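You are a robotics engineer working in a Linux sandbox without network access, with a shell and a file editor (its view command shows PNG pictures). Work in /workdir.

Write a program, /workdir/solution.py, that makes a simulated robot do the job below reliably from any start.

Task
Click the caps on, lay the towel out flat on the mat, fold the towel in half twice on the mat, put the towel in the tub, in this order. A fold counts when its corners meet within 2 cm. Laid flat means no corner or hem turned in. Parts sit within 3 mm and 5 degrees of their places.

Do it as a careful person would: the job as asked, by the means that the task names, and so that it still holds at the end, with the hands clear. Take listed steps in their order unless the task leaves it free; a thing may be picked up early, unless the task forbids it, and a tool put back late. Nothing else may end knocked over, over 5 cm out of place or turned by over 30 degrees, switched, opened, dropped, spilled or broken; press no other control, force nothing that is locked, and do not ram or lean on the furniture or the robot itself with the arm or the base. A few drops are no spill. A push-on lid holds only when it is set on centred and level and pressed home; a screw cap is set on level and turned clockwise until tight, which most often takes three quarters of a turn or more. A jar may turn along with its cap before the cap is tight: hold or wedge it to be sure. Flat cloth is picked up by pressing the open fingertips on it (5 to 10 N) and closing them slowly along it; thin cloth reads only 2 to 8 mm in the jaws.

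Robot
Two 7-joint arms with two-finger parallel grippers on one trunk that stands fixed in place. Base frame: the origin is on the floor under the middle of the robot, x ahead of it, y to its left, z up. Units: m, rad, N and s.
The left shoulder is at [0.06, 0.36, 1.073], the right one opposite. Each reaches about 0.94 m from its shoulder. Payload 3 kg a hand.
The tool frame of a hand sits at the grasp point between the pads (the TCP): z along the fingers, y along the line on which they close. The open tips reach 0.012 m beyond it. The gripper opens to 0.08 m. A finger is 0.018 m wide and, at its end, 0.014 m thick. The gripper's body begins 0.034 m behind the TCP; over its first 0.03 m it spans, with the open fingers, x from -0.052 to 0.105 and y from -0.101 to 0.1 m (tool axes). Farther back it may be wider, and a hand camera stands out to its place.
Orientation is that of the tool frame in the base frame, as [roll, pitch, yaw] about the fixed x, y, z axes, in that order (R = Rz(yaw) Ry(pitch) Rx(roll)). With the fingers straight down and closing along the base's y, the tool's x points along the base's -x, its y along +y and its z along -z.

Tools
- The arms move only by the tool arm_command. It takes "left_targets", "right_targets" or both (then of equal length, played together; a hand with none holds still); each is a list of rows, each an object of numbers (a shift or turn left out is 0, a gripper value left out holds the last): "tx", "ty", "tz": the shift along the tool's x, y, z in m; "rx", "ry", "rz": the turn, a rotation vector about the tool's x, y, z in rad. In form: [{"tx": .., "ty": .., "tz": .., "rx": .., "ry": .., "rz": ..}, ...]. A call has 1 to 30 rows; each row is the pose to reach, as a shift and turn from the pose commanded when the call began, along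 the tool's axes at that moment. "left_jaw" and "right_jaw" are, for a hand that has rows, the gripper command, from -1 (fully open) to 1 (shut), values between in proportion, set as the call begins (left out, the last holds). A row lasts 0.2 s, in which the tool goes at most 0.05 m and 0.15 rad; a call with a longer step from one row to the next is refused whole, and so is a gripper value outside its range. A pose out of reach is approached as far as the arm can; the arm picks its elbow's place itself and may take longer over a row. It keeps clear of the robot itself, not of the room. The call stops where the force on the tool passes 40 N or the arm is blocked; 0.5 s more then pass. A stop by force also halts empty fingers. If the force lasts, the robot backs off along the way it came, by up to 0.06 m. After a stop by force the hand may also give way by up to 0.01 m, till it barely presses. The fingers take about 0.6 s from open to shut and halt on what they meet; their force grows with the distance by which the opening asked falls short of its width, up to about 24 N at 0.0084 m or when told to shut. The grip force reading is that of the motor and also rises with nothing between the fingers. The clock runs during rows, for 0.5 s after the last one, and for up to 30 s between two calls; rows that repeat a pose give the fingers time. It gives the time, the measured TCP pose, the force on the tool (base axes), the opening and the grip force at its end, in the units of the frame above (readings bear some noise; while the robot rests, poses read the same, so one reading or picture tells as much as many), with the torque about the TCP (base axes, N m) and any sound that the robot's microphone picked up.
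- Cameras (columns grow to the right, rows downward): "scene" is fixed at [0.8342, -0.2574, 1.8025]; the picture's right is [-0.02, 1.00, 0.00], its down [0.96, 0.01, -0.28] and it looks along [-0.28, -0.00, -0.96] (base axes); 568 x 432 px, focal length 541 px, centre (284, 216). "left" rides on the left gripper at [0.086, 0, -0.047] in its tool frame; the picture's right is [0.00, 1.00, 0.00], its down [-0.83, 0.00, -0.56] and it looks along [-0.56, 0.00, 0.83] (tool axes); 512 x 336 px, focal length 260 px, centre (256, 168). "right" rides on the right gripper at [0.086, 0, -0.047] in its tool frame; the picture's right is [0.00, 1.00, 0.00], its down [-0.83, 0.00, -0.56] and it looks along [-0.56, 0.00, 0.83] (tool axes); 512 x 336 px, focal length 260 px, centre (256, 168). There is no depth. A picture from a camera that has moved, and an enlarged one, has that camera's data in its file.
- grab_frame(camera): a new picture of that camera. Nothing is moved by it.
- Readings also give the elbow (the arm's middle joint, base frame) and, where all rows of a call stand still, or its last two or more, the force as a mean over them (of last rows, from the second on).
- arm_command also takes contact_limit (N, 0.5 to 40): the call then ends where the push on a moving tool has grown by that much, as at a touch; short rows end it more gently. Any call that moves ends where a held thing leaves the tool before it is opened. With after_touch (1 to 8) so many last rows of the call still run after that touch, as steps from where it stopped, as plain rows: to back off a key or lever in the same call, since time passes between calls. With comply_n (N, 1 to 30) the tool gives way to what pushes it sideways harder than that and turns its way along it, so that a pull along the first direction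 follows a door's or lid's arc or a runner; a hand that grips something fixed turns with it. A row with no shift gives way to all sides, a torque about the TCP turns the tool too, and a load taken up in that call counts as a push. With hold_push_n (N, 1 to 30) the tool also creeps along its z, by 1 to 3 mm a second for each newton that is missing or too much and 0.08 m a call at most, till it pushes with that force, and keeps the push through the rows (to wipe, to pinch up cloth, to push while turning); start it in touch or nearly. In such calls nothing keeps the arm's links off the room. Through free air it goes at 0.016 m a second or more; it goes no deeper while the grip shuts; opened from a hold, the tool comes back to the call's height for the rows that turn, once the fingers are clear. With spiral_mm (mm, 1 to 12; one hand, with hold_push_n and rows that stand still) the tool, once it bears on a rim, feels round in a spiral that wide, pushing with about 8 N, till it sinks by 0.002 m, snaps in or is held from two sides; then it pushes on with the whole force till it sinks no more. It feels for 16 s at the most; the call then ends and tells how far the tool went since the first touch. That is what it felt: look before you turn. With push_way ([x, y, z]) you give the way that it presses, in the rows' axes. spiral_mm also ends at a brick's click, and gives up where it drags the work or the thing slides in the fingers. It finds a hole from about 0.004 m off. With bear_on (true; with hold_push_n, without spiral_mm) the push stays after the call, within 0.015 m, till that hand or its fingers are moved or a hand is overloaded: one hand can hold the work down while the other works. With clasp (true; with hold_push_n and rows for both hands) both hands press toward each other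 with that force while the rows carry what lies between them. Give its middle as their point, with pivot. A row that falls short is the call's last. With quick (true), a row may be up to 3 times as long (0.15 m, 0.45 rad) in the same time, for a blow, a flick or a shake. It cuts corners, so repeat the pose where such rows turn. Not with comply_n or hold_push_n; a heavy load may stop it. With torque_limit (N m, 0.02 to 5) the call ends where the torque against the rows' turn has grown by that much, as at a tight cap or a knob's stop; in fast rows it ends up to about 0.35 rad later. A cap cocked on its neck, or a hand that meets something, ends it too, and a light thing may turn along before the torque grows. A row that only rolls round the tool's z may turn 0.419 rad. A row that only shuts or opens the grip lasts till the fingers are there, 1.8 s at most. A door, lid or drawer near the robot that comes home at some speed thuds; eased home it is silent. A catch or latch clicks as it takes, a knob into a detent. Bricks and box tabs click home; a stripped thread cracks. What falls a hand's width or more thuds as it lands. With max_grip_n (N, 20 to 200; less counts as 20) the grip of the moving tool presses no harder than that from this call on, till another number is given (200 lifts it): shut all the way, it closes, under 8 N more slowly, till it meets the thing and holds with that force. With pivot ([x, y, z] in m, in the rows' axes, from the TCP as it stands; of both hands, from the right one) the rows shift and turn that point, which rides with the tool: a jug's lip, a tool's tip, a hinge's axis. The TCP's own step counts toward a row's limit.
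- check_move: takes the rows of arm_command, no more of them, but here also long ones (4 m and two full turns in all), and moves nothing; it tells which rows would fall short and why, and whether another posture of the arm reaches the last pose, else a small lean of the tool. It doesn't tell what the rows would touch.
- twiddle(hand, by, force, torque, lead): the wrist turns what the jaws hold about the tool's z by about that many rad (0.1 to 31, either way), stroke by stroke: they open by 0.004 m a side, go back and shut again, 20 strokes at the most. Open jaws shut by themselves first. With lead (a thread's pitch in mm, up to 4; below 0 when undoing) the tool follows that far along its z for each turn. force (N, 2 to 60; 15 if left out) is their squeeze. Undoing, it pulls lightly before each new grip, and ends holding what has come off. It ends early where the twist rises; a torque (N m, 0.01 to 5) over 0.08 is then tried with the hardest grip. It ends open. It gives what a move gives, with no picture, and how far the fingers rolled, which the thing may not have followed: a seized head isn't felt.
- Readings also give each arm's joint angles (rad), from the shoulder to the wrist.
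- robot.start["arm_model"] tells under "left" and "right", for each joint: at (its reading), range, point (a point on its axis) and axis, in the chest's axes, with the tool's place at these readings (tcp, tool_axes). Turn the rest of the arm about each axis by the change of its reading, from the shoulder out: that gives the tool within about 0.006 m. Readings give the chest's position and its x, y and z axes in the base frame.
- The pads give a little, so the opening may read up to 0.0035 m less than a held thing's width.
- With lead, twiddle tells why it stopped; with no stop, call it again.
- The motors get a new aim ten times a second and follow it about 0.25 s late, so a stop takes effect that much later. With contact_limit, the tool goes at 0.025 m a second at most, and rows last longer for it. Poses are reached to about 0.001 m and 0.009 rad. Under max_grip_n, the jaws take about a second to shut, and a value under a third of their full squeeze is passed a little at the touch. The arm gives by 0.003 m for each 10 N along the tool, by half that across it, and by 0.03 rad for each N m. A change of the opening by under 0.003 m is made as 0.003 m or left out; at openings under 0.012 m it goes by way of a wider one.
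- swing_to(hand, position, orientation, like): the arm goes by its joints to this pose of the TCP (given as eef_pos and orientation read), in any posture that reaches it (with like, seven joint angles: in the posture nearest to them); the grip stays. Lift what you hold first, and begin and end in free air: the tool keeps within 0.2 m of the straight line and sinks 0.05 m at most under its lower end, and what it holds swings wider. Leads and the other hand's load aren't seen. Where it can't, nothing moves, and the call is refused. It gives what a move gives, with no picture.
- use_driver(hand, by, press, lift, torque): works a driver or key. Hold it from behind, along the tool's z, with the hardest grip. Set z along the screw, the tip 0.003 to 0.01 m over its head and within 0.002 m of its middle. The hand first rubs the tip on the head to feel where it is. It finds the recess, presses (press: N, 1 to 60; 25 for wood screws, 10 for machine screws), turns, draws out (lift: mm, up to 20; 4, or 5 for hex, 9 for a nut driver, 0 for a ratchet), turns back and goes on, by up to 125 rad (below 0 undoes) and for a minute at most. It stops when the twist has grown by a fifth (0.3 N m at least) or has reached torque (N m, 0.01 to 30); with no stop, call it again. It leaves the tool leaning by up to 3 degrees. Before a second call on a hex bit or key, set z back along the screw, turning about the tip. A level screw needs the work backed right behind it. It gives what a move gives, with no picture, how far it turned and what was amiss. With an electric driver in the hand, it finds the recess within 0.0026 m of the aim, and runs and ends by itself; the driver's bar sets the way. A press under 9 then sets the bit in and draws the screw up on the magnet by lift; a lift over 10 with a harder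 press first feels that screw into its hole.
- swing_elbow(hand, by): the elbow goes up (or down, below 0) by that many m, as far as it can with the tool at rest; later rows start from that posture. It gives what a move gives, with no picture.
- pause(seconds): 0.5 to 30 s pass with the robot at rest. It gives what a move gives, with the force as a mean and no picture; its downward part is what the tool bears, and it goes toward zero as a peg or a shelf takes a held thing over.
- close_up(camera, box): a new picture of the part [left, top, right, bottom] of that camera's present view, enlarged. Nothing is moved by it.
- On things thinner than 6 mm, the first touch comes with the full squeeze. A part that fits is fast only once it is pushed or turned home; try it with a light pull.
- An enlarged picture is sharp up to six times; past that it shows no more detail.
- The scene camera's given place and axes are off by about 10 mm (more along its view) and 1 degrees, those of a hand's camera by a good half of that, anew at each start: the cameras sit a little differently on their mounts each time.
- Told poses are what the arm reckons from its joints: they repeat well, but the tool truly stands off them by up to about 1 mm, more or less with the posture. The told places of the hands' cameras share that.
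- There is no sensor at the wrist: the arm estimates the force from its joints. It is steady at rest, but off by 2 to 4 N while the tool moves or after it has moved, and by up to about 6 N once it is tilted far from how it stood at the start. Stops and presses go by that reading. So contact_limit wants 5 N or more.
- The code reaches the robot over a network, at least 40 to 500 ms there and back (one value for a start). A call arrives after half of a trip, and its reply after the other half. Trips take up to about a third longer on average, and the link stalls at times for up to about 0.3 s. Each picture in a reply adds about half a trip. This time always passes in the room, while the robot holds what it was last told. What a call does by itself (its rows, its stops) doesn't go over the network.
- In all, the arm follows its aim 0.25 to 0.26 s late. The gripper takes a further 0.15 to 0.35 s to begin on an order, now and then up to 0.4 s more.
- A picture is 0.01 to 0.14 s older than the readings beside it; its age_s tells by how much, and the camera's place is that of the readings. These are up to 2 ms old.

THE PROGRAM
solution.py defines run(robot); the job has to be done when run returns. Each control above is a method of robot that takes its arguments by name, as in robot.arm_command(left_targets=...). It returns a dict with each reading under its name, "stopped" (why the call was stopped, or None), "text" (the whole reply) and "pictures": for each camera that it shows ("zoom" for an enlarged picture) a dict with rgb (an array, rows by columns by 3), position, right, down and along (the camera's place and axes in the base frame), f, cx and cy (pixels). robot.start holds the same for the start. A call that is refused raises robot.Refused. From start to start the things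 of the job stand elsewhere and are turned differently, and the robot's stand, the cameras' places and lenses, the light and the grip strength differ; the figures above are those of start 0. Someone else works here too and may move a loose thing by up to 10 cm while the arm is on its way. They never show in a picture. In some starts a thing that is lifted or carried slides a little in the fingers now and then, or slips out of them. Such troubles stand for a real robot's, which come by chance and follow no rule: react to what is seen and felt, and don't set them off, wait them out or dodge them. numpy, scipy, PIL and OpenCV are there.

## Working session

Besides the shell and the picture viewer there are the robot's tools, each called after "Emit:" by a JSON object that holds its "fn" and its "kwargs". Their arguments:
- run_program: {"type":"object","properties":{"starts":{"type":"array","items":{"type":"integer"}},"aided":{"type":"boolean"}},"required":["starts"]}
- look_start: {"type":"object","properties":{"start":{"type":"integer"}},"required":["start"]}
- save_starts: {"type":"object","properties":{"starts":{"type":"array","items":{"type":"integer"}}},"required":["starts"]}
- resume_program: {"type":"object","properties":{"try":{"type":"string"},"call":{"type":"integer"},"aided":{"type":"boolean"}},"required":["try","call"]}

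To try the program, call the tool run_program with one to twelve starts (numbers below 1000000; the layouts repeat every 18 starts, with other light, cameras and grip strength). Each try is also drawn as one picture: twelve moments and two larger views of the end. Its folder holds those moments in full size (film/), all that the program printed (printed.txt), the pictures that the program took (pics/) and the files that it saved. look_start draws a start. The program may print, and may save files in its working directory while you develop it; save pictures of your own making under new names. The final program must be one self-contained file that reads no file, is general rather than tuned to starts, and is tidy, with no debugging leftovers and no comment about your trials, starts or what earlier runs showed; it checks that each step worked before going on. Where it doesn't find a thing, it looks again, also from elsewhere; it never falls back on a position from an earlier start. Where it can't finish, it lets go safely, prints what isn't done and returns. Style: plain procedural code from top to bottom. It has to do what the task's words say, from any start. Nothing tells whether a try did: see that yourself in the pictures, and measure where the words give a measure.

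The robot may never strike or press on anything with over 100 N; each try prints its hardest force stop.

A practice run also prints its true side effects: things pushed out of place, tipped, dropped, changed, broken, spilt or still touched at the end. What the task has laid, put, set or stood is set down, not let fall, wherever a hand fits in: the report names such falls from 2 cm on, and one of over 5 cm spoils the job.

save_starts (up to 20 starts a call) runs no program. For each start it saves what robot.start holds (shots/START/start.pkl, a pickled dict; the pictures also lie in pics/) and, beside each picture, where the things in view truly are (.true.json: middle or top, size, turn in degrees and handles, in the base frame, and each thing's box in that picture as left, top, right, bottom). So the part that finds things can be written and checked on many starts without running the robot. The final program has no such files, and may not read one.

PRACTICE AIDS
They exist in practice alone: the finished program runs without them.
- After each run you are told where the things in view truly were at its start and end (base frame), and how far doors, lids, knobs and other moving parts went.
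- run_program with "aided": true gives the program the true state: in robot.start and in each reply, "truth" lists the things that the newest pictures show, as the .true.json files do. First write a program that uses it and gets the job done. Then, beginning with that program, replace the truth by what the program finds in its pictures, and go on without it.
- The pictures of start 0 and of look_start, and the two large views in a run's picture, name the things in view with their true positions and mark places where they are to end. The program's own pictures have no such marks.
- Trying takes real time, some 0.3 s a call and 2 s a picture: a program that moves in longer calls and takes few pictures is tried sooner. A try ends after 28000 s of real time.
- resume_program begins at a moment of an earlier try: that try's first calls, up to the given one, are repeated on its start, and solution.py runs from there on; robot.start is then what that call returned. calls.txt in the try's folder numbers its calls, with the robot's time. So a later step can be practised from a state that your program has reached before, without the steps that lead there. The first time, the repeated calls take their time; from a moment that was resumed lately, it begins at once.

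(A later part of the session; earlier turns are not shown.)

```bash
cd /workdir; cat src/c_cloth.py
```

```text
# ---------------------------------------------------------------- seeing the towel

CELL = 0.001
TUB = np.array([[-0.1, 0.1, -0.1, -0.094, 0.79], [-0.1, 0.1, 0.094, 0.1, 0.79],
                [-0.1, -0.094, -0.1, 0.1, 0.79], [0.094, 0.1, -0.1, 0.1, 0.79]])


def red(view):
    """Where a picture shows the red of the towel."""
    r, g, b = channels(view)
    return (r - g > 0.28 * r + 4) & (g - b < 0.3 * (r - b) + 4)


def unhidden(view):
    """The pixels of a picture taken just now that no arm hides."""
    free = np.ones(view.rgb.shape[:2], np.uint8)
    for side in SIDES:
        centres, radii = arm_balls(side, joints_of(side)[None], opening(side))
        own = slice(-6, None) if side == view.camera else slice(None)
        for centre, radius in zip(centres[0, own], radii[own]):
            depth = (centre - view.eye) @ view.axes[:, 2]
            if depth > radius + 0.01:
                size = view.f * (radius * 1.3 + (0.003 if side == view.camera else 0.012)) / depth
                cv2.circle(free, np.int32(project(view, centre)), int(size), 0, -1)
    return free


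def bench_map(view, mask, z=MAT_TOP + 0.002):
    """A mask laid onto the bench: 1 where it holds, -1 where it does not, 0 where the bench is not seen."""
    plane = from_above(view, np.float32(mask * 2.0 - 1) * unhidden(view), W.mat + [-0.3, -0.3], (0.56, 0.86), z, CELL)
    return np.sign(plane)


def towel_in(maps):
    """The towel's outline (anticlockwise) in maps of the bench, and whether all of it was seen."""
    cloth = np.uint8((np.max(maps, 0) > 0) & (np.min(maps, 0) >= 0))
    cloth[522:, :220] = 0       # the filter bell is red as well
    found = contours_of(cv2.morphologyEx(cloth, cv2.MORPH_OPEN, np.ones((3, 3))), 3000)
    if not found:
        return None, False
    unseen = cv2.dilate(np.uint8(~np.any(maps, 0)), np.ones((7, 7)))
    ring = np.vstack([found[0], found[0][:1]])[:, ::-1] * CELL
    way = np.r_[0, np.cumsum(np.linalg.norm(np.diff(ring, axis=0), axis=1))]
    ring = np.stack([np.interp(np.arange(0, way[-1], CELL), way, column) for column in ring.T], 1)
    if cv2.contourArea(np.float32(ring), True) < 0:
        ring = ring[::-1]
    return W.mat + [-0.3, -0.3] + ring, not unseen[found[0][:, 1], found[0][:, 0]].any()


def corners_of(outline):
    """The points of an outline, each with its way inward and how much it is like a flat corner (0 to 1)."""
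    count = len(outline)
    ahead, behind = (np.roll(outline, way * 22, 0) - outline for way in (-1, 1))
    angles = np.arctan2(ahead[:, 0] * behind[:, 1] - ahead[:, 1] * behind[:, 0], (ahead * behind).sum(1)) % (2 * np.pi)
    corners = []
    for i in np.argsort(angles)[:np.sum(angles < 2.72)]:
        if all(abs(wrap(i - corner.index, count)) > 24 for corner in corners):
            (p, a, first), (q, b, second) = (line_through(outline[(i + way * np.arange(8, 55)) % count]) for way in (1, -1))
            blunt = np.hypot((outline[i] - p) @ left_of(a), (outline[i] - q) @ left_of(b))
            flaws = np.array([a @ b / 0.2, max(first, second) / 0.0028, blunt / 0.007])
            square = np.exp(-flaws @ flaws)
            inward = unit(a + b) if square > 0.2 else unit(ahead[i] + behind[i])
            corners.append(SimpleNamespace(index=i, xy=outline[i], inward=inward, angle=angles[i], square=square))
    return corners


def line_through(points):
    """The middle and the direction of a run of points, and how far they stray from that line."""
    middle = points.mean(0)
    along = np.linalg.svd(points - middle, full_matrices=False)[2][0]
    return middle, along * np.sign(along @ (points[-1] - points[0])), abs((points - middle) @ left_of(along)).max()


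def frame_of(outline):
    """The four points where the straight sides of a roughly oblong outline would meet, anticlockwise."""
    box = cv2.boxPoints(cv2.minAreaRect(np.float32(outline))).astype(float)
    box = box[np.argsort([heading(point - box.mean(0)) for point in box])]
    for reach in (0.02, 0.005):
        lines = []
        for a, b in zip(box, np.roll(box, -1, 0)):
            part = (outline - a) @ (b - a) / ((b - a) @ (b - a))
            near = (abs(part - 0.5) < 0.36) & (abs((outline - a) @ left_of(unit(b - a))) < reach)
            lines.append(line_through(outline[near] if near.sum() > 20 else np.array([a, b]))[:2])
        box = np.array([p + a * ((q - p) @ left_of(b)) / (a @ left_of(b)) for (p, a), (q, b) in zip(lines[-1:] + lines, lines)])
    return box


def area_of(outline):
    return cv2.contourArea(np.float32(outline))


def towel_view(side):
    """A new picture of a hand's camera, and its map of the towel."""
    view = look(side)
    W.view = view
    return bench_map(view, red(view))


def see_towel():
    """Look at the towel from two places or more, beginning where it was left; returns its outline."""
    maps = []
    for turn in range(8):
        side = "left" if W.towel[1] > W.mat[1] + 0.25 else "right"
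        aim = np.clip(W.towel + [0.02, 0.08 * (-1) ** turn], W.mat - [0.2, 0.15], W.mat + [0.15, 0.36])
        park(OTHER[side])
        travel(side, looking(side, aim, 0.0, 0.40 + 0.02 * (turn // 2), 0.3), 0.08)
        maps.append(towel_view(side))
        outline, whole = towel_in(maps)
        if outline is None:
            W.towel, maps = W.mat + [(0.1, 0.35), (0.0, 0.0), (-0.1, 0.3)][turn % 3], []
            continue
        W.towel = (outline.min(0) + outline.max(0)) / 2
        if len(maps) > (1 if whole else 3):
            return outline
    raise Unfinished("the towel was not found")


# ---------------------------------------------------------------- handling cloth

TOWEL_SIDE = 0.29
TOUCH = MAT_TOP + TIP + 0.0015  # height of the TCP with the fingertips on one layer of cloth
BITE = 0.017                    # how far from a corner's tip the fingers take it


def in_yaw_range(side, xy, yaw):
    """The same turn of the hand, as the angle that the wrist can make at a place."""
    middle = heading(xy - SHOULDER[side][:2]) + 0.78 * INWARD[side]
    return middle + wrap(yaw - middle)


def low_poses(side, xy, closing, turns, gap):
    """Poses with the fingertips on the cloth that close about along a direction, the best first."""
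    poses, costs = [], []
    for turn, half, lean in itertools.product(turns, (0.5, -0.5), (0.0, 0.2, -0.2, 0.4, -0.4, -0.6, -0.8)):
        yaw = in_yaw_range(side, xy, heading(closing) + turn + half * np.pi)
        poses.append(pose_at(xy - 0.004 * lean * toward(yaw), TOUCH + 0.005 * abs(lean), yaw, lean * toward(yaw)))
        costs.append(0.012 * abs(turn) + 0.005 * abs(lean) + 0.001 * abs(yaw))
    space = room(side, np.array(poses), gap)
    best = []
    for i in np.argsort(costs - np.minimum(space, 0.006)):
        if space[i] > 0.001 and all(abs(poses[i][3] - pose[3]) > 0.1 for pose in best):
            best.append(poses[i])
    return best


def grips_at(side, corner, bite=BITE):
    """Ways to pinch a corner, the best first: a sharp one across its tip, any from its tip inward."""
    xy, grips = corner.xy + bite * corner.inward, []
    if corner.angle < 1.95:
        gap = min(0.08, 2 * (bite + 0.009) * np.tan(max(corner.angle, 1.4) / 2) + 0.01)
        grips += [SimpleNamespace(pose=pose, gap=gap, across=True, corner=corner)
                  for pose in low_poses(side, xy, left_of(corner.inward), (0.0, 0.2, -0.2, 0.4, -0.4), gap)]
    if not grips or corner.square < 0.2:
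        grips += [SimpleNamespace(pose=pose, gap=2 * bite + 0.012, across=False, corner=corner)
                  for pose in low_poses(side, xy, corner.inward, (0.0, 0.35, -0.35, 0.7, -0.7), 2 * bite + 0.012)]
    return grips


def holds_cloth(side):
    return 0.0012 < opening(side) < 0.011


def touch_down(poses, force):
    """Lower the fingertips until they bear on what lies at poses ({side: pose}), and press with about that force."""
    for side, pose in poses.items():
        for limit in (5, 8):
            move({side: raised(pose, -0.008)}, step=0.003, contact_limit=limit)
            if pose_of(side)[2] < pose[2] + 0.0025:
                break
    move({side: raised(pose_of(side), -0.0003 * force) for side in poses})


def pinch(side, grip, tuck=0.0):
    """Press the open fingertips down at a corner and close them; tells whether they hold cloth."""
    corner = grip.corner
    travel(side, grip.pose, grip.gap, 0.86, tuck, 0.05)
    for deeper in (0.0, 0.004, 0.008):
        outline, _ = towel_in([towel_view(side)])
        if outline is None or np.linalg.norm(outline - corner.xy, axis=1).min() > 0.03:
            return False
        shifts = [seen.xy - corner.xy for seen in corners_of(outline) if seen.inward @ corner.inward > 0.7]
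        shift = min([shift for shift in shifts if np.linalg.norm(shift) < 0.025] or [np.zeros(2)], key=np.linalg.norm)
        aims = grip.pose + np.outer([1.0, 0.6, 0.3, 0.0], [*(shift + deeper * corner.inward), 0, 0, 0, 0])
        aim = aims[np.argmax(room(side, aims, grip.gap, tuck=tuck) > -0.002)]
        move({side: raised(aim, 0.012)}, gaps={side: grip.gap + 2.5 * deeper})
        if grip.across and deeper < 0.008:
            touch_down({side: aim}, -W.hover / 0.0003); z0 = pose_of(side)[2]
            stand([side], 3, 0.0, max_grip_n=20)
        else:
            touch_down({side: aim}, 6)
            stand([side], 3, 0.0, hold_push_n=7, push_way=(-measured(side)[1][2]).tolist(), max_grip_n=20)
        show('pinch %s %s %d lean%.1f' % ('X' if grip.across else 'R', (shift * 1000).round(), deeper * 1000, np.linalg.norm(aim[4:])), side)
        if opening(side) > 0.004:
            stand([side], 3, 0.0)
        if holds_cloth(side):
            grip.pose = aim
            move({side: raised(aim, 0.006)})
            return True
        move({side: raised(grip.pose, 0.05)}, gaps={side: grip.gap})
    return False


def let_go(*sides):
    stand(sides, 2, 0.04)
    move({side: raised(pose_of(side), 0.04) for side in sides}, step=0.03)


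def press_flat(poses):
    """Press with shut fingertips on what lies at poses ({side: pose}) below the hands."""
    move({side: raised(pose, 0.035) for side, pose in poses.items()}, gaps={side: 0.0 for side in poses}, rest=2)
    move({side: raised(pose, 0.008) for side, pose in poses.items()}, step=0.01)
    touch_down(poses, 5)
    move({side: raised(pose, 0.05) for side, pose in poses.items()})


def carry(ways, **options):
    """Move hands that hold the towel; if that fails, put down what they still hold. Tells whether it worked."""
    stopped = move(ways, **options)
    if not stopped and all(map(holds_cloth, ways)):
        return True
    say('CARRY FAILED', stopped)
    for z in (None, 0.79):
        move({side: within_reach(side, pose_at(W.mat + [-0.05, 0.03 - 0.11 * INWARD[side]], z or max(pose_of(side)[2], 0.86),
                                               pose_of(side)[3])) for side in ways})
    let_go(*ways)
    return False


def laying(first, last, length):
    """Points (xy, z, part of the way) on which a hand draws cloth that hangs by a length out on the bench."""
    return [(first + (1 - left ** 2) * (last - first), TOUCH + 0.003 + left * length, 1 - left)
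            for left in (1.0, 0.7, 0.4, 0.15, 0.0)]


# ---------------------------------------------------------------- spreading the towel

def lane():
    """How far to the left of the mat's middle the towel has room beside the manifold."""
    middle, yaw, _ = W.things["manifold"]
    edge = middle[1] + 0.075 * abs(np.sin(yaw)) + 0.02 * abs(np.cos(yaw))
    return float(np.clip(edge + 0.008 + TOWEL_SIDE / 2 - W.mat[1], 0.0, 0.033))


def one_hand_way(side, grip, first, last):
    """From a grip up till the towel hangs over `first` (to the fifth pose), and down onto the bench toward `last`."""
    pose, turn = grip.pose, wrap(heading(last - first) - heading(-grip.corner.inward))
    yaw = in_yaw_range(side, last, pose[3] + turn)
    steps = [(pose[:2] + 0.03 * unit(W.towel - pose[:2]), 0.82, pose[3]), (W.towel, 1.0, (pose[3] + yaw) / 2),
             (W.towel, 1.16, yaw), (first, 1.16, yaw)] + [(xy, z, yaw) for xy, z, _ in laying(first, last, 0.38)]
    return [pose] + [within_reach(side, pose_at(*step)) for step in steps]


def hang_by_one(corners):
    """Hang the towel from the first of some corners that can be had, and draw it out on the bench."""
    lines = W.mat + [((-0.14, -0.09), (0.12, 0.27)), ((-0.12, -0.02), (0.13, 0.33)), ((-0.02, -0.03), (0.12, 0.38)),
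                     ((0.12, 0.28), (-0.14, -0.07))]
    for corner, side in itertools.product(corners, SIDES):
        for line, grip in itertools.product(lines, grips_at(side, corner)[:3]):
            way = one_hand_way(side, grip, *line)
            park(OTHER[side])
            if way_room({side: way}, {side: posture(side, grip.pose)[0][0]}) > 0.001:
                snap('one', W.view, None, [corner.xy])
                if pinch(side, grip) and carry({side: way[1:5]}, rest=3) and carry({side: way[5:]}, step=0.035):
                    let_go(side)
                    W.towel = line.mean(0)
                return
    raise Unfinished("no part of the towel is within reach")


def two_hand_ways(grips, span, style):
    """From two grips up till the towel hangs between the hands (to the fifth pose), and down onto the mat."""
    left, right = (grips[side].pose[:2] for side in SIDES)
    angle, middle, ways = wrap(heading(left - right) - np.pi / 2), (left + right) / 2, {}
    first, last = (W.mat + [x, lane()] for x in style.x)
    for side, grip in grips.items():
        out, squared = -INWARD[side], grip.pose[3] - angle
        hanging = squared + wrap(np.pi / 2 - squared, np.pi)
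        steps = [(middle, 0.81, 0.0, 0), *((middle + part * (W.mat + [0.0, lane()] - middle), z, part, 1)
                                           for part, z in ((0.33, 0.95), (0.67, 1.06), (1.0, 1.07)))]
        poses = [pose_at(xy + out * (np.linalg.norm(left - right) / 2 - 0.01) * toward(np.pi / 2 + angle * (1 - part)), z,
                         grip.pose[3] + part * (hanging - grip.pose[3]), (0, -out * style.lean * leaning))
                 for xy, z, part, leaning in steps]
        poses += [pose_at(xy + [0, out * span / 2], z, hanging + part * style.back * (squared - hanging),
                          (0, -out * style.lean * (1 - part)))
                  for xy, z, part in [(first, 1.06, 0.0)] + laying(first, last, style.length)]
        ways[side] = [grip.pose] + [within_reach(side, pose) for pose in poses]
    return ways


def lay_styles(pair):
    """Ways to draw the hanging towel onto the mat, the best first; the same face up leaves the tips as they were."""
    away = [(-0.2, 0.12), (-0.17, 0.13)] if pair.by_hem else [(-0.21, 0.11), (-0.17, 0.12)]
    back = [(0.16, -0.15), (0.13, -0.16)]
    return [SimpleNamespace(x=x, lean=lean, back=(x in away) == pair.trails_near, length=0.265 if pair.by_hem else 0.285)
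            for x in (away + back if pair.trails_near else back + away) for lean in (0.0, 0.45)]


def stretch():
    """Draw the hands apart until the cloth between them is taut; returns their distance."""
    here = {side: pose_of(side) for side in SIDES}
    line = here["left"][:2] - here["right"][:2]
    more = (0.39 - np.linalg.norm(line)) * unit(line)
    move({side: here[side] - [*(INWARD[side] * more / 2), 0, 0, 0, 0] for side in SIDES}, step=0.004, contact_limit=5)
    return np.linalg.norm(pose_of("left")[:3] - pose_of("right")[:3])


def pairs_of(outline, corners):
    """Pairs of corners (for the left and the right hand) from which the towel may fall open, the best first."""
    pairs = []
    for a, b in itertools.permutations(corners, 2):
        span, angle = np.linalg.norm(a.xy - b.xy), abs(wrap(heading(a.xy - b.xy) - np.pi / 2))
        if span < 0.19 or angle > 2.0:
            continue
        off = (outline - b.xy) @ left_of(unit(a.xy - b.xy))
        bulge = min(off.max(), -off.min())
        by_hem = abs(span - TOWEL_SIDE + 0.015) < 0.03 and bulge < 0.02
        fresh = np.clip(np.linalg.norm((a.xy + b.xy) / 2 - W.held), 0.05, 0.25)
        merit = (min(span, 0.3) - 3 * max(span - 0.31, 0) - 3 * bulge - 0.02 * angle + fresh - 0.2
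                 + (0.15 if by_hem else 0.05) * (a.square + b.square) - 0.04 * (max(a.angle, 1.7) + max(b.angle, 1.7) - 3.4))
        pairs.append(SimpleNamespace(corners={"left": a, "right": b}, span=span, by_hem=by_hem, merit=merit,
                                     trails_near=off.mean() > 0))
    return sorted((pair for pair in pairs if pair.merit > 0.1), key=lambda pair: -pair.merit)


def plan_two_hands(options, styles, ways_of):
    """One of each hand's grips, the right elbow's tuck and the first style for which the arms have room, or None."""
    choices = []
    for choice, tuck in itertools.product(sorted(itertools.product(*(range(len(options[side])) for side in SIDES)), key=sum),
                                          (0.0, 0.12)):
        grips = {side: options[side][i] for side, i in zip(SIDES, choice)}
        starts = {side: posture(side, grips[side].pose, tuck * (side == "right"))[0][0] for side in SIDES}
        if room_between(starts)[0] > 0.015:
            choices.append((grips, tuck, starts))
        if len(choices) == 6:
            break
    for style, (grips, tuck, starts) in itertools.product(styles, choices):
        if way_room(ways_of(grips, style), starts) > 0.001:
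            return grips, tuck, style
    return None


def take_both(grips, tuck):
    park("right")
    if pinch("left", grips["left"]) and pinch("right", grips["right"], tuck):
        return True
    let_go(*SIDES)
    return False


def hang_by_two(pair, grips, tuck, style):
    """Hang the towel from two corners, stretch it and draw it down onto the mat."""
    if not take_both(grips, tuck):
        return
    W.towel = W.mat
    if not carry({side: way[1:5] for side, way in two_hand_ways(grips, pair.span, style).items()}):
        return
    span = stretch() - 0.006
    look('scene'); own('hang %.3f' % span)
    starts, options = {side: joints_of(side) for side in SIDES}, []
    for style in [style] + lay_styles(pair):
        ways = {side: [pose_of(side)] + way[5:] for side, way in two_hand_ways(grips, span, style).items()}
        options.append((min(way_room(ways, starts), 0.001), ways))
        if options[-1][0] == 0.001:
            break
    space, ways = max(options, key=lambda option: option[0])
    say('lay', space, style)
    if carry({side: way[1] for side, way in ways.items()}, rest=3) and carry({side: way[2:] for side, way in ways.items()}, step=0.03):
        W.held = np.mean([way[-1][:2] for way in ways.values()], 0)
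        let_go(*SIDES)
        if pair.by_hem:
            for side in SIDES: peek('laid_' + side, side, ways[side][-1][:2], 0.04)
            press_flat({side: raised(way[-1], -0.003) for side, way in ways.items()})
            for side in SIDES: peek('pressed_' + side, side, ways[side][-1][:2], 0.04)


def spread_towel():
    """Lay the towel out flat on the mat; returns its corners."""
    W.held, best, stalled = np.zeros(2), 0.0, 0
    for _ in range(W.rounds):
        outline = see_towel()
        corners, frame, cover = corners_of(outline), frame_of(outline), area_of(outline) / TOWEL_SIDE ** 2
        sides = np.linalg.norm(frame - np.roll(frame, 1, 0), axis=1)
        lacking = np.linalg.norm(outline - frame[:, None], axis=-1).min(1)
        say('SEEN %.3f' % cover, sides.round(3), lacking.round(3), brief(corners)); own()
        if cover > 0.95 and abs(sides - TOWEL_SIDE).max() < 0.014 and lacking.max() < 0.025:
            snap('flat', W.view, outline, frame)
            return frame
        stalled, best = 0 if cover > best + 0.03 else stalled + 1, max(best, cover)
        pairs = pairs_of(outline, corners) if np.linalg.norm(outline.max(0) - outline.min(0)) > 0.33 and stalled < 3 else []
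        for pair in pairs[:4]:
            plan = plan_two_hands({side: grips_at(side, pair.corners[side]) for side in SIDES}, lay_styles(pair), lambda grips, style: two_hand_ways(grips, pair.span - 0.025, style))
            say('pair %.3f %.3f' % (pair.merit, pair.span), pair.by_hem, plan and plan[1:])
            if plan:
                snap('two', W.view, outline, [c.xy for c in pair.corners.values()])
                hang_by_two(pair, *plan)
                break
        else:
            hang_by_one(sorted(corners, key=lambda corner: -corner.square - 3 * np.linalg.norm(corner.xy - W.towel)))
            W.held, best, stalled = np.zeros(2), 0.0, 0
    outline = see_towel(); snap('last', W.view, outline)
    raise Unfinished("the towel does not lie flat")
```

```bash
cd /workdir; cat dev/dev.py dev/mk.sh src/d_fold.py dev/zc.py dev/z5.py dev/z7.py dev/z8.py dev/y4.py
```

```text
# ---------------------------------------------------------------- development only
import time, json, pickle, os
np.set_printoptions(precision=4, suppress=True, linewidth=200)
class Log:
    def __init__(self, robot):
        self.r = robot; self.start = robot.start; self.Refused = robot.Refused; self.n = 0
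        self.put('start', {}, robot.start)
    def put(self, name, kw, r):
        with open('log.jsonl', 'a') as f:
            f.write(json.dumps({'n': self.n, 'call': name, 'kw': kw, 'r': {k: v for k, v in r.items() if k not in ('pictures', 'text')}}, default=lambda o: np.asarray(o).tolist()) + '\n')
        if name == 'swing_to' and abs(np.array(r[kw['hand'] + '_joint angles']) - kw['like']).max() > 0.1: say('POSTURE', np.round(kw['like'], 2), np.round(r[kw['hand'] + '_joint angles'], 2))
        odd = [f'{k}: {v}' for k, v in r.items() if 'reach' in k or 'short' in k]
        if name != 'check_move' and ((r.get('stopped') and 'contact_limit' not in kw) or odd): say('ODD', (r.get('stopped') or '')[11:75], str(odd)[:90] if odd else '')
    def __getattr__(self, name):
        def f(**kw):
            r = getattr(self.r, name)(**kw); self.n += 1; self.put(name, kw, r); return r
        return f
def tidy(x):
    if isinstance(x, SimpleNamespace): return '<' + ' '.join(f'{k}={tidy(v)}' for k, v in vars(x).items()) + '>'
    if isinstance(x, (tuple, list)): return '(' + ','.join(str(tidy(v)) for v in x) + ')'
    if isinstance(x, (bool, np.bool_)): return 'TF'[not x]
    if isinstance(x, (float, np.floating)): return '%.4g' % x
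    if isinstance(x, np.ndarray): return np.round(x, 3)
    return x
def guarded(job):
    import traceback
    try: job()
    except Unfinished as e: say('UNFINISHED', e)
    except Exception: say('CRASH', traceback.format_exc()[-900:])
    keep()
def say(*a):
    with open('notes.txt', 'a') as f:
        print('[%d %.0fs]' % (getattr(getattr(W, 'robot', None), 'n', 0), getattr(W, 'now', {}).get('t', 0)), *[tidy(x) for x in a], file=f)
def thing(name):
    return [t for t in W.now.get('truth', []) if t['name'] == name]
def show(tag, side):
    say(tag, side[0], 'z%.1f' % ((pose_of(side)[2] - 0.752) * 1000), 'F%.1f' % W.now[side + '_contact_force'][2], 'gap%.1f' % (1000 * opening(side)), 'STOP' if W.now.get('stopped') else '')
def own(tag=''):
    t = thing('towel')
    say('true', tag, ' '.join('(%d,%d,%d)' % tuple(c) for c in np.round((np.array(t[0]['own_corners']) - [*W.mat, TABLE]) * 1000)) + ' open %s' % t[0]['lies_open'] if t else None)
def which():
    L = {0: 0.663, 1: 0.4811, 2: 0.4093, 3: 0.4069, 4: 0.5888, 5: 0.5664, 6: 0.5196, 7: 0.4851, 8: 0.4822, 9: 0.4817, 10: 0.5131, 11: 0.4842, 12: 0.6504, 13: 0.6041, 14: 0.4091, 15: 0.5896, 16: 0.6065, 17: 0.6792}
    return min(L, key=lambda s: abs(L[s] - W.robot.start['left_eef_pos'][0]))
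def keep():
    pickle.dump({k: v for k, v in vars(W).items() if k not in ('robot', 'now', 'view')}, open('state.pkl', 'wb'))
def quick_begin(robot, s=None):
    begin(Log(robot))
    s = which() if s is None else s
    f = f'/workdir/cache/{s}.pkl'
    if os.path.exists(f): vars(W).update(pickle.load(open(f, 'rb')))
    else:
        find_mat(); keep(); say('calibrated')
def last():
    return {k: v for k, v in W.last.items() if k != 'pictures'}
NPIC = [0]
def snap(tag, view, outline=None, marks=()):
    "top view with marks; x runs up, y runs left as the robot sees it"
    im = from_above(view, view.rgb, W.mat + [-0.3, -0.3], (0.56, 0.86), MAT_TOP + 0.002, CELL).copy()
    px = lambda p: tuple(int(v) for v in ((np.asarray(p)[:2] - W.mat + 0.3) / CELL)[::-1])
    if outline is not None:
        for p in outline[::4]: cv2.circle(im, px(p), 0, (255, 255, 255), -1)
    for p in marks: cv2.circle(im, px(p), 4, (255, 255, 0), 1)
    im = im[::-1, ::-1].copy()
    t = thing('towel')
    for k, c in enumerate(t[0]['own_corners'] if t else []):
        q = np.array(px(c)); q = (im.shape[1] - 1 - int(q[0]), im.shape[0] - 1 - int(q[1]))
        cv2.circle(im, q, 2, (0, 255, 255), -1); cv2.putText(im, '%d:%d' % (k, round((c[2] - MAT_TOP) * 1000)), (q[0] + 4, q[1] - 4), 0, 0.45, (0, 255, 255), 1)
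    NPIC[0] += 1
    cv2.imwrite('s%02d_%s.jpg' % (NPIC[0], tag), im[..., ::-1])
def brief(corners):
    return ' '.join('(%d,%d:%d)' % (*((c.xy - W.mat) * 1000), c.square * 100) for c in corners)
def resume_begin(robot, run):
    s = int(run.split('start')[1]) % 18
    log = Log(robot); now = dict(robot.start)
    first = json.loads(open(f'/workdir/runs/{run}/log.jsonl').readline())['r']
    log.start = pickle.load(open(f'/workdir/shots/{s}/start.pkl', 'rb'))
    begin(log); W.now.update({k: v for k, v in now.items()})
    vars(W).update(pickle.load(open(f'/workdir/runs/{run}/state.pkl', 'rb')))
def peek(tag, side, xy, half=0.05, z=0.745):
    "enlarged picture round a point"
    v = close_look(side, [[xy[0] + a, xy[1] + b, z] for a in (-half, half) for b in (-half, half)], 2)
    NPIC[0] += 1
    cv2.imwrite('s%02d_%s.jpg' % (NPIC[0], tag), v.rgb[..., ::-1])
    return v
def true_corners():
    return np.array(thing('towel')[0]['own_corners'])
def variant():
    for k in range(20):
        try: os.mkdir(f'/workdir/dev/lock{k}'); return k
        except FileExistsError: pass
def replay(run, numbers):
    L = [json.loads(l) for l in open(f'/workdir/runs/{run}/log.jsonl')]
    for n in numbers:
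        if L[n]['call'] not in ('grab_frame', 'close_up'): call(L[n]['call'], **L[n]['kw'])
def true_things():
    T = [t for c in ('scene', 'left', 'right') for t in json.load(open(f'/workdir/shots/{which()}/pics/000_{c}.true.json'))['things']]
    m = [t for t in T if t['name'] == 'glue manifold'][0]
    W.things['manifold'] = (np.array(m['centre'][:2]), np.radians(m['yaw']), MANIFOLD)
    W.things['tub'] = (W.mat + [-0.1, 0.325], 0.0, TUB)
def tcorner(k):
    C = true_corners()[:, :2]
    return C[k], unit(C[k - 2] - C[k])
def tstate(tag, k):
    if not thing('towel'): return say(tag, 'unseen')
    C = true_corners()
    say(tag, 'k%d' % k, 'sides %d %d diag %d z %d' % tuple(1000 * v for v in (*(np.linalg.norm(C[k, :2] - C[(k + j) % 4, :2]) for j in (1, 3, 2)), C[k, 2] - MAT_TOP)), ((C[k, :2] - W.mat) * 1000).round())
#!/bin/bash
cd /workdir; rm -rf dev/lock*; cat src/[a-y]_*.py dev/dev.py "$@" > solution.py; python3 -m py_compile solution.py; date


# ---------------------------------------------------------------- folding

def mirrored(xy, a, b):
    """A point's image in the fold that takes point a onto point b."""
    across = unit(b - a)
    return xy + 2 * (((a + b) / 2 - xy) @ across) * across


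def named(frame):
    """The corners of an oblong as near right, far right, far left, near left."""
    frame = np.roll(frame, -np.argmin(frame.sum(1)), 0)
    return [SimpleNamespace(xy=xy, inward=unit(unit(before - xy) + unit(after - xy)), angle=np.pi / 2, square=1.0)
            for before, xy, after in zip(np.roll(frame, 1, 0), frame, np.roll(frame, -1, 0))]


def fold_way(side, pose, goal, turn, height, lean=(0.0, 0.0)):
    """From a grip over an arch to a point, turning the hand on the way."""
    steps = [(0.1, 0.45), (0.3, 0.85), (0.5, 1.0), (0.7, 0.85), (0.9, 0.45), (1.0, 0.0)]
    return [pose] + [within_reach(side, pose_at(pose[:2] + part * (goal - pose[:2]), TOUCH + 0.006 + rise * height,
                                                pose[3] + part * turn, pose[4:] + part * (lean - pose[4:])))
                     for part, rise in steps]
def meet(tag):
    if not thing('towel'): return say(tag, 'unseen')
    C = true_corners(); own(tag)
    say('   dist', [int(1000 * np.linalg.norm(C[i] - C[j])) for i, j in itertools.combinations(range(4), 2)])
def side_view(tag, side, xy, yaw=0.0, d=0.25, half=0.12):
    travel(side, looking(side, xy, yaw, d, 0.7), 0.08); peek(tag, side, xy, half)
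def jaws(sides, gap, **o):
    for _ in range(3):
        if not stand(sides, 2, gap, **o)['stopped']: break
def shift(sides, by, **o):
    move({s: pose_of(s) + [*by, 0, 0, 0] for s in sides}, **o)
def flat_grips(side, xy, along, gap, layers=1):
    poses = []
    for lean, half in itertools.product((0.0, 0.2, 0.4, 0.55), (0.5, -0.5)):
        yaw = in_yaw_range(side, xy, heading(along) + half * np.pi)
        way = toward(yaw) * np.sign(toward(yaw)[1]) * INWARD[side]
        poses.append(pose_at(xy + 0.004 * lean * way, TOUCH + 0.005 * lean + 0.0012 * (layers - 1), yaw, lean * way))
    return [SimpleNamespace(pose=pose) for pose, space in zip(poses, room(side, np.array(poses), gap)) if space > 0.001]
def bear_down(poses, depth=0.0015):
    move({s: raised(p, 0.006) for s, p in poses.items()}, step=0.01)
    move({s: raised(p, -depth) for s, p in poses.items()}, step=0.004)
def lift_fold(frame, gap=0.056, inset=0.02, bias=0.015):
    nr, fr, fl, nl = (c.xy for c in named(frame))
    mids = {'left': (nl + fl) / 2, 'right': (nr + fr) / 2}
    v = unit(mids['left'] - mids['right']); u = -left_of(v)
    options = {s: flat_grips(s, mids[s] + INWARD[s] * inset * v + bias * u, u, gap) for s in SIDES}
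    c0 = (mids['left'] + mids['right']) / 2 + bias * u
    def ways_of(grips, style):
        last = W.mat + [-0.07, c0[1] - W.mat[1]]; first = last + 0.15 * u
        steps = [(c0, TOUCH + 0.06, 0), (c0, TOUCH + 0.13, 0), (first, TOUCH + 0.165, 0)] + laying(first, last, 0.145)
        return {s: [g.pose] + [within_reach(s, pose_at(g.pose[:2] + xy - c0, z + (g.pose[2] - TOUCH) + 0.003 * part, g.pose[3], g.pose[4:] - part * style * u)) for xy, z, part in steps] for s, g in grips.items()}
    grips, tuck, style = plan_two_hands(options, [0.0], ways_of)
    say('plan', [g.pose for g in grips.values()], tuck, style)
    park('right')
    for s in SIDES: travel(s, grips[s].pose, gap, 0.84, tuck * (s == 'right'), 0.02)
    bear_down({s: g.pose for s, g in grips.items()})
    jaws(SIDES, 0.0, max_grip_n=20)
    for s in SIDES: show('pinched', s)
    meet('pinched')
    if not all(opening(s) > 0.001 for s in SIDES): raise Unfinished('no hold')
    ways = ways_of(grips, style)
    move({s: w[1:4] for s, w in ways.items()}, step=0.025, rest=2); meet('up')
    move({s: w[4:] for s, w in ways.items()}, step=0.02)
    jaws(SIDES, 0.03, max_grip_n=200)
    move({s: [pose_of(s) + [0, 0, 0.006, 0, 0, 0], pose_of(s) + [*(-0.045 * u), 0.004, 0, 0, 0], pose_of(s) + [*(-0.05 * u), 0.06, 0, 0, 0]] for s in SIDES}, step=0.015)
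    for s in SIDES: peek('off', s, pose_of(s)[:2], 0.1)
    W.towel = W.mat; outline = see_towel(); snap('fold1', W.view, outline); meet('fold1')
    return frame_of(outline)
def pull_top(frame, w0=0.142, short=0.0):
    nr, fr, fl, nl = (c.xy for c in named(frame))
    ends = {'left': (nl, fl), 'right': (nr, fr)}; v = unit(fl - fr); u = -left_of(v)
    m = {s: 2 * (np.linalg.norm(b - a) - w0) for s, (a, b) in ends.items()}; say('mismatch', list(m.values()))
    options = {s: flat_grips(s, ends[s][1] - (m[s] + 0.035) * u + INWARD[s] * 0.025 * v, u, 0.0, 2) for s in SIDES}
    ways_of = lambda grips, style: {s: [g.pose, g.pose + [*((m[s] - short) * u), 0, 0, 0, 0]] for s, g in grips.items()}
    grips, tuck, _ = plan_two_hands(options, [0], ways_of); park('right')
    for s in SIDES: travel(s, grips[s].pose, 0.0, 0.84, tuck * (s == 'right'), 0.02)
    bear_down({s: g.pose for s, g in grips.items()})
    for s in SIDES: show('down', s); peek('down', s, pose_of(s)[:2], 0.1)
    move({s: pose_of(s) + [*((m[s] - short) * u), 0, 0, 0, 0] for s in SIDES}, step=0.006)
    shift(SIDES, [0, 0, 0.06])
    for s in SIDES: peek('pulled', s, pose_of(s)[:2], 0.1)
    W.towel = W.mat; outline = see_towel(); snap('fold1', W.view, outline); meet('pulled')
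    frame = frame_of(outline); say('sides', np.linalg.norm(frame - np.roll(frame, 1, 0), axis=1))
    return frame
def scoop(side, edge, inward, gap=0.05, tilt=0.05, yaw=None, layers=2, steps=3, out=0.006):
    yaw = heading(inward) - np.pi / 2 if yaw is None else yaw
    pose = pose_at(edge + (gap / 2 - out) * inward, TOUCH + 0.0006 * layers, yaw, tilt * inward)
    travel(side, pose, gap, 0.82, 0, 0.02)
    bear_down({side: pose}, 0.003); show('scoop down', side)
    for k in range(steps):
        shift([side], [*(gap / 2 / steps * inward), 0], step=0.002, gaps={side: gap * (1 - (k + 1) / steps)}, max_grip_n=200); show('closing', side)
    jaws([side], 0.0, max_grip_n=20); show('shut', side); peek('scoop', side, edge, 0.09); meet('scoop')
    return pose_of(side)
def job():
    W.towel = W.mat
    outline = see_towel(); frame = frame_of(outline); meet('flat')
    frame = lift_fold(frame); keep()
    frame = pull_top(frame); keep()
    side_view('fold1', 'right', W.towel, 0.3, 0.35, 0.16)
def run(robot):
    resume_begin(robot, '022_start0')
    guarded(job)
def job():
    M = W.mat; y = np.array([0, 1.0]); R = 'right'
    p = scoop(R, M + [-0.014, -0.149], y)
    at = lambda yy, z, t=0.0: pose_at((p[0], M[1] + yy), TOUCH + z, p[3], -t * y)
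    y0 = p[1] - M[1]; y1 = -y0 + 0.005
    move({R: [at(y0 + 0.01, 0.05), at(y0 + 0.05, 0.10, 0.3), at(0.0, 0.115, 0.5), at(0.06, 0.085, 0.5), at(y1 - 0.01, 0.04, 0.45)]}, step=0.02, rest=1)
    peek('over', R, M, 0.3); meet('over')
    move({R: [at(y1, 0.012, 0.3)]}, step=0.01); peek('landed', R, M, 0.3); meet('landed')
    jaws([R], 0.04, max_grip_n=200); shift([R], [0, 0.01, 0.05]); peek('off', R, M, 0.3); meet('off')
    side_view('fold2', R, M + [0, 0.08], 0.6, 0.3, 0.12); meet('end')
def run(robot):
    resume_begin(robot, '034_start0')
    guarded(job)
def corner_to_tub(xy, inward):
    R = 'right'; T = np.array([0.54, 0.073])
    yaw = wrap(heading(inward), np.pi)
    p = pose_at(xy, TOUCH, yaw); say('room', room(R, p, 0.08))
    q = pose_at(xy - 0.03 * inward, TOUCH - 0.0015, yaw)
    travel(R, q, 0.08, 0.82, 0, 0.03)
    bear_down({R: q}, 0.002); show('mat', R); z = pose_of(R)[2]
    move({R: raised(pose_of(R), 0.006)}); move({R: [pose_at(xy - 0.02 * inward, z + 0.001, yaw), pose_at(xy, z + 0.0006, yaw)]}, step=0.006); show('down', R); peek('down', R, xy, 0.08)
    jaws([R], 0.0, max_grip_n=20); show('shut', R); peek('shut', R, xy, 0.08); meet('shut')
    at = lambda xy, z: pose_at(xy, z, p[3])
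    move({R: [at(p[:2] + 0.01 * inward, 0.80), at(p[:2] + 0.06 * inward, 0.90), at(p[:2] + 0.08 * inward, 0.99)]}, step=0.02, rest=1); meet('up')
    move({R: [at(T + 0.03 * inward, 0.99), at(T + 0.03 * inward, 0.92)]}, step=0.025); peek('in', R, T, 0.3); meet('in')
    last = T - 0.07 * inward
    move({R: [at(T, 0.87), at(T + 0.7 * (last - T), 0.81), at(last, 0.768)]}, step=0.015); peek('down', R, T, 0.3); meet('down')
    jaws([R], 0.03, max_grip_n=200); shift([R], [0, 0, 0.08]); meet('off'); peek('off', R, last, 0.08)
    press_flat({R: at(last - 0.012 * inward, TOUCH + 0.007)}); meet('pressed')
    travel(R, looking(R, T, 0.0, 0.3, 0.25), 0.08); peek('tub', R, T, 0.12); meet('end')
def job():
    M = W.mat
    corner_to_tub(M + [0.034, 0.133], unit([-1, -1]))
def run(robot):
    resume_begin(robot, '037_start0')
    guarded(job)
def fold_test(frame, k):
    nr, fr, fl, nl = named(frame)
    starts, ends = {'left': nl, 'right': nr}, {'left': fl, 'right': fr}
    def ways_of(grips, style, span=None):
        goals = {s: mirrored(grips[s].pose[:2], starts[s].xy, ends[s].xy) for s in SIDES}
        line = goals['left'] - goals['right']; mid = (goals['left'] + goals['right']) / 2
        span = span or np.linalg.norm(line) - 0.02
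        return {s: fold_way(s, grips[s].pose, mid - INWARD[s] * span / 2 * unit(line), INWARD[s] * k * np.pi / 4, 0.10) for s in SIDES}
    plan = plan_two_hands(starts, [None], ways_of)
    if not plan: return say('NO FOLD PLAN')
    grips, tuck, _ = plan
    if not take_both(grips, tuck): return say('NOT TAKEN')
    ways = ways_of(grips, None)
    carry({s: w[1:4] for s, w in ways.items()}, step=0.03)
    span = stretch() - 0.006; say('fold span', span, k)
    ways = ways_of(grips, None, span)
    carry({s: w[4:] for s, w in ways.items()}, step=0.025)
    for s in SIDES: peek('held_' + s, s, ends[s].xy + 0.02 * ends[s].inward, 0.045)
    own('held')
    let_go(*SIDES)
    for s in SIDES: peek('off_' + s, s, ends[s].xy + 0.02 * ends[s].inward, 0.045)
    own('off')
    last = {s: w[-1] for s, w in ways.items()}
    at = lambda s, d, z: pose_at(ends[s].xy + d * ends[s].inward, TOUCH + z, last[s][3], last[s][4:])
    move({s: at(s, 0.065, 0.04) for s in SIDES}, gaps={s: 0.0 for s in SIDES})
    move({s: [at(s, 0.065, 0.006), at(s, 0.04, 0.004), at(s, 0.012, 0.004)] for s in SIDES}, step=0.012)
    touch_down({s: at(s, 0.012, 0.001) for s in SIDES}, 5)
    move({s: at(s, 0.02, 0.05) for s in SIDES})
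    for s in SIDES: peek('brushed_' + s, s, ends[s].xy + 0.02 * ends[s].inward, 0.045)
    own('brushed')
    outline = see_towel(); snap('fold1', W.view, outline, frame)
def job(v):
    frame = spread_towel(); keep()
    fold_test(frame, (1, 0, 2)[v // 4 % 3])
def run(robot):
    v = variant()
    quick_begin(robot); true_things()
    W.towel = W.mat + [0.12, 0.33]; W.rounds = 5; W.hover = (0.0, 0.0004, 0.0008, -0.0005)[v % 4]
    say('hover', W.hover)
    guarded(lambda: job(v))
```

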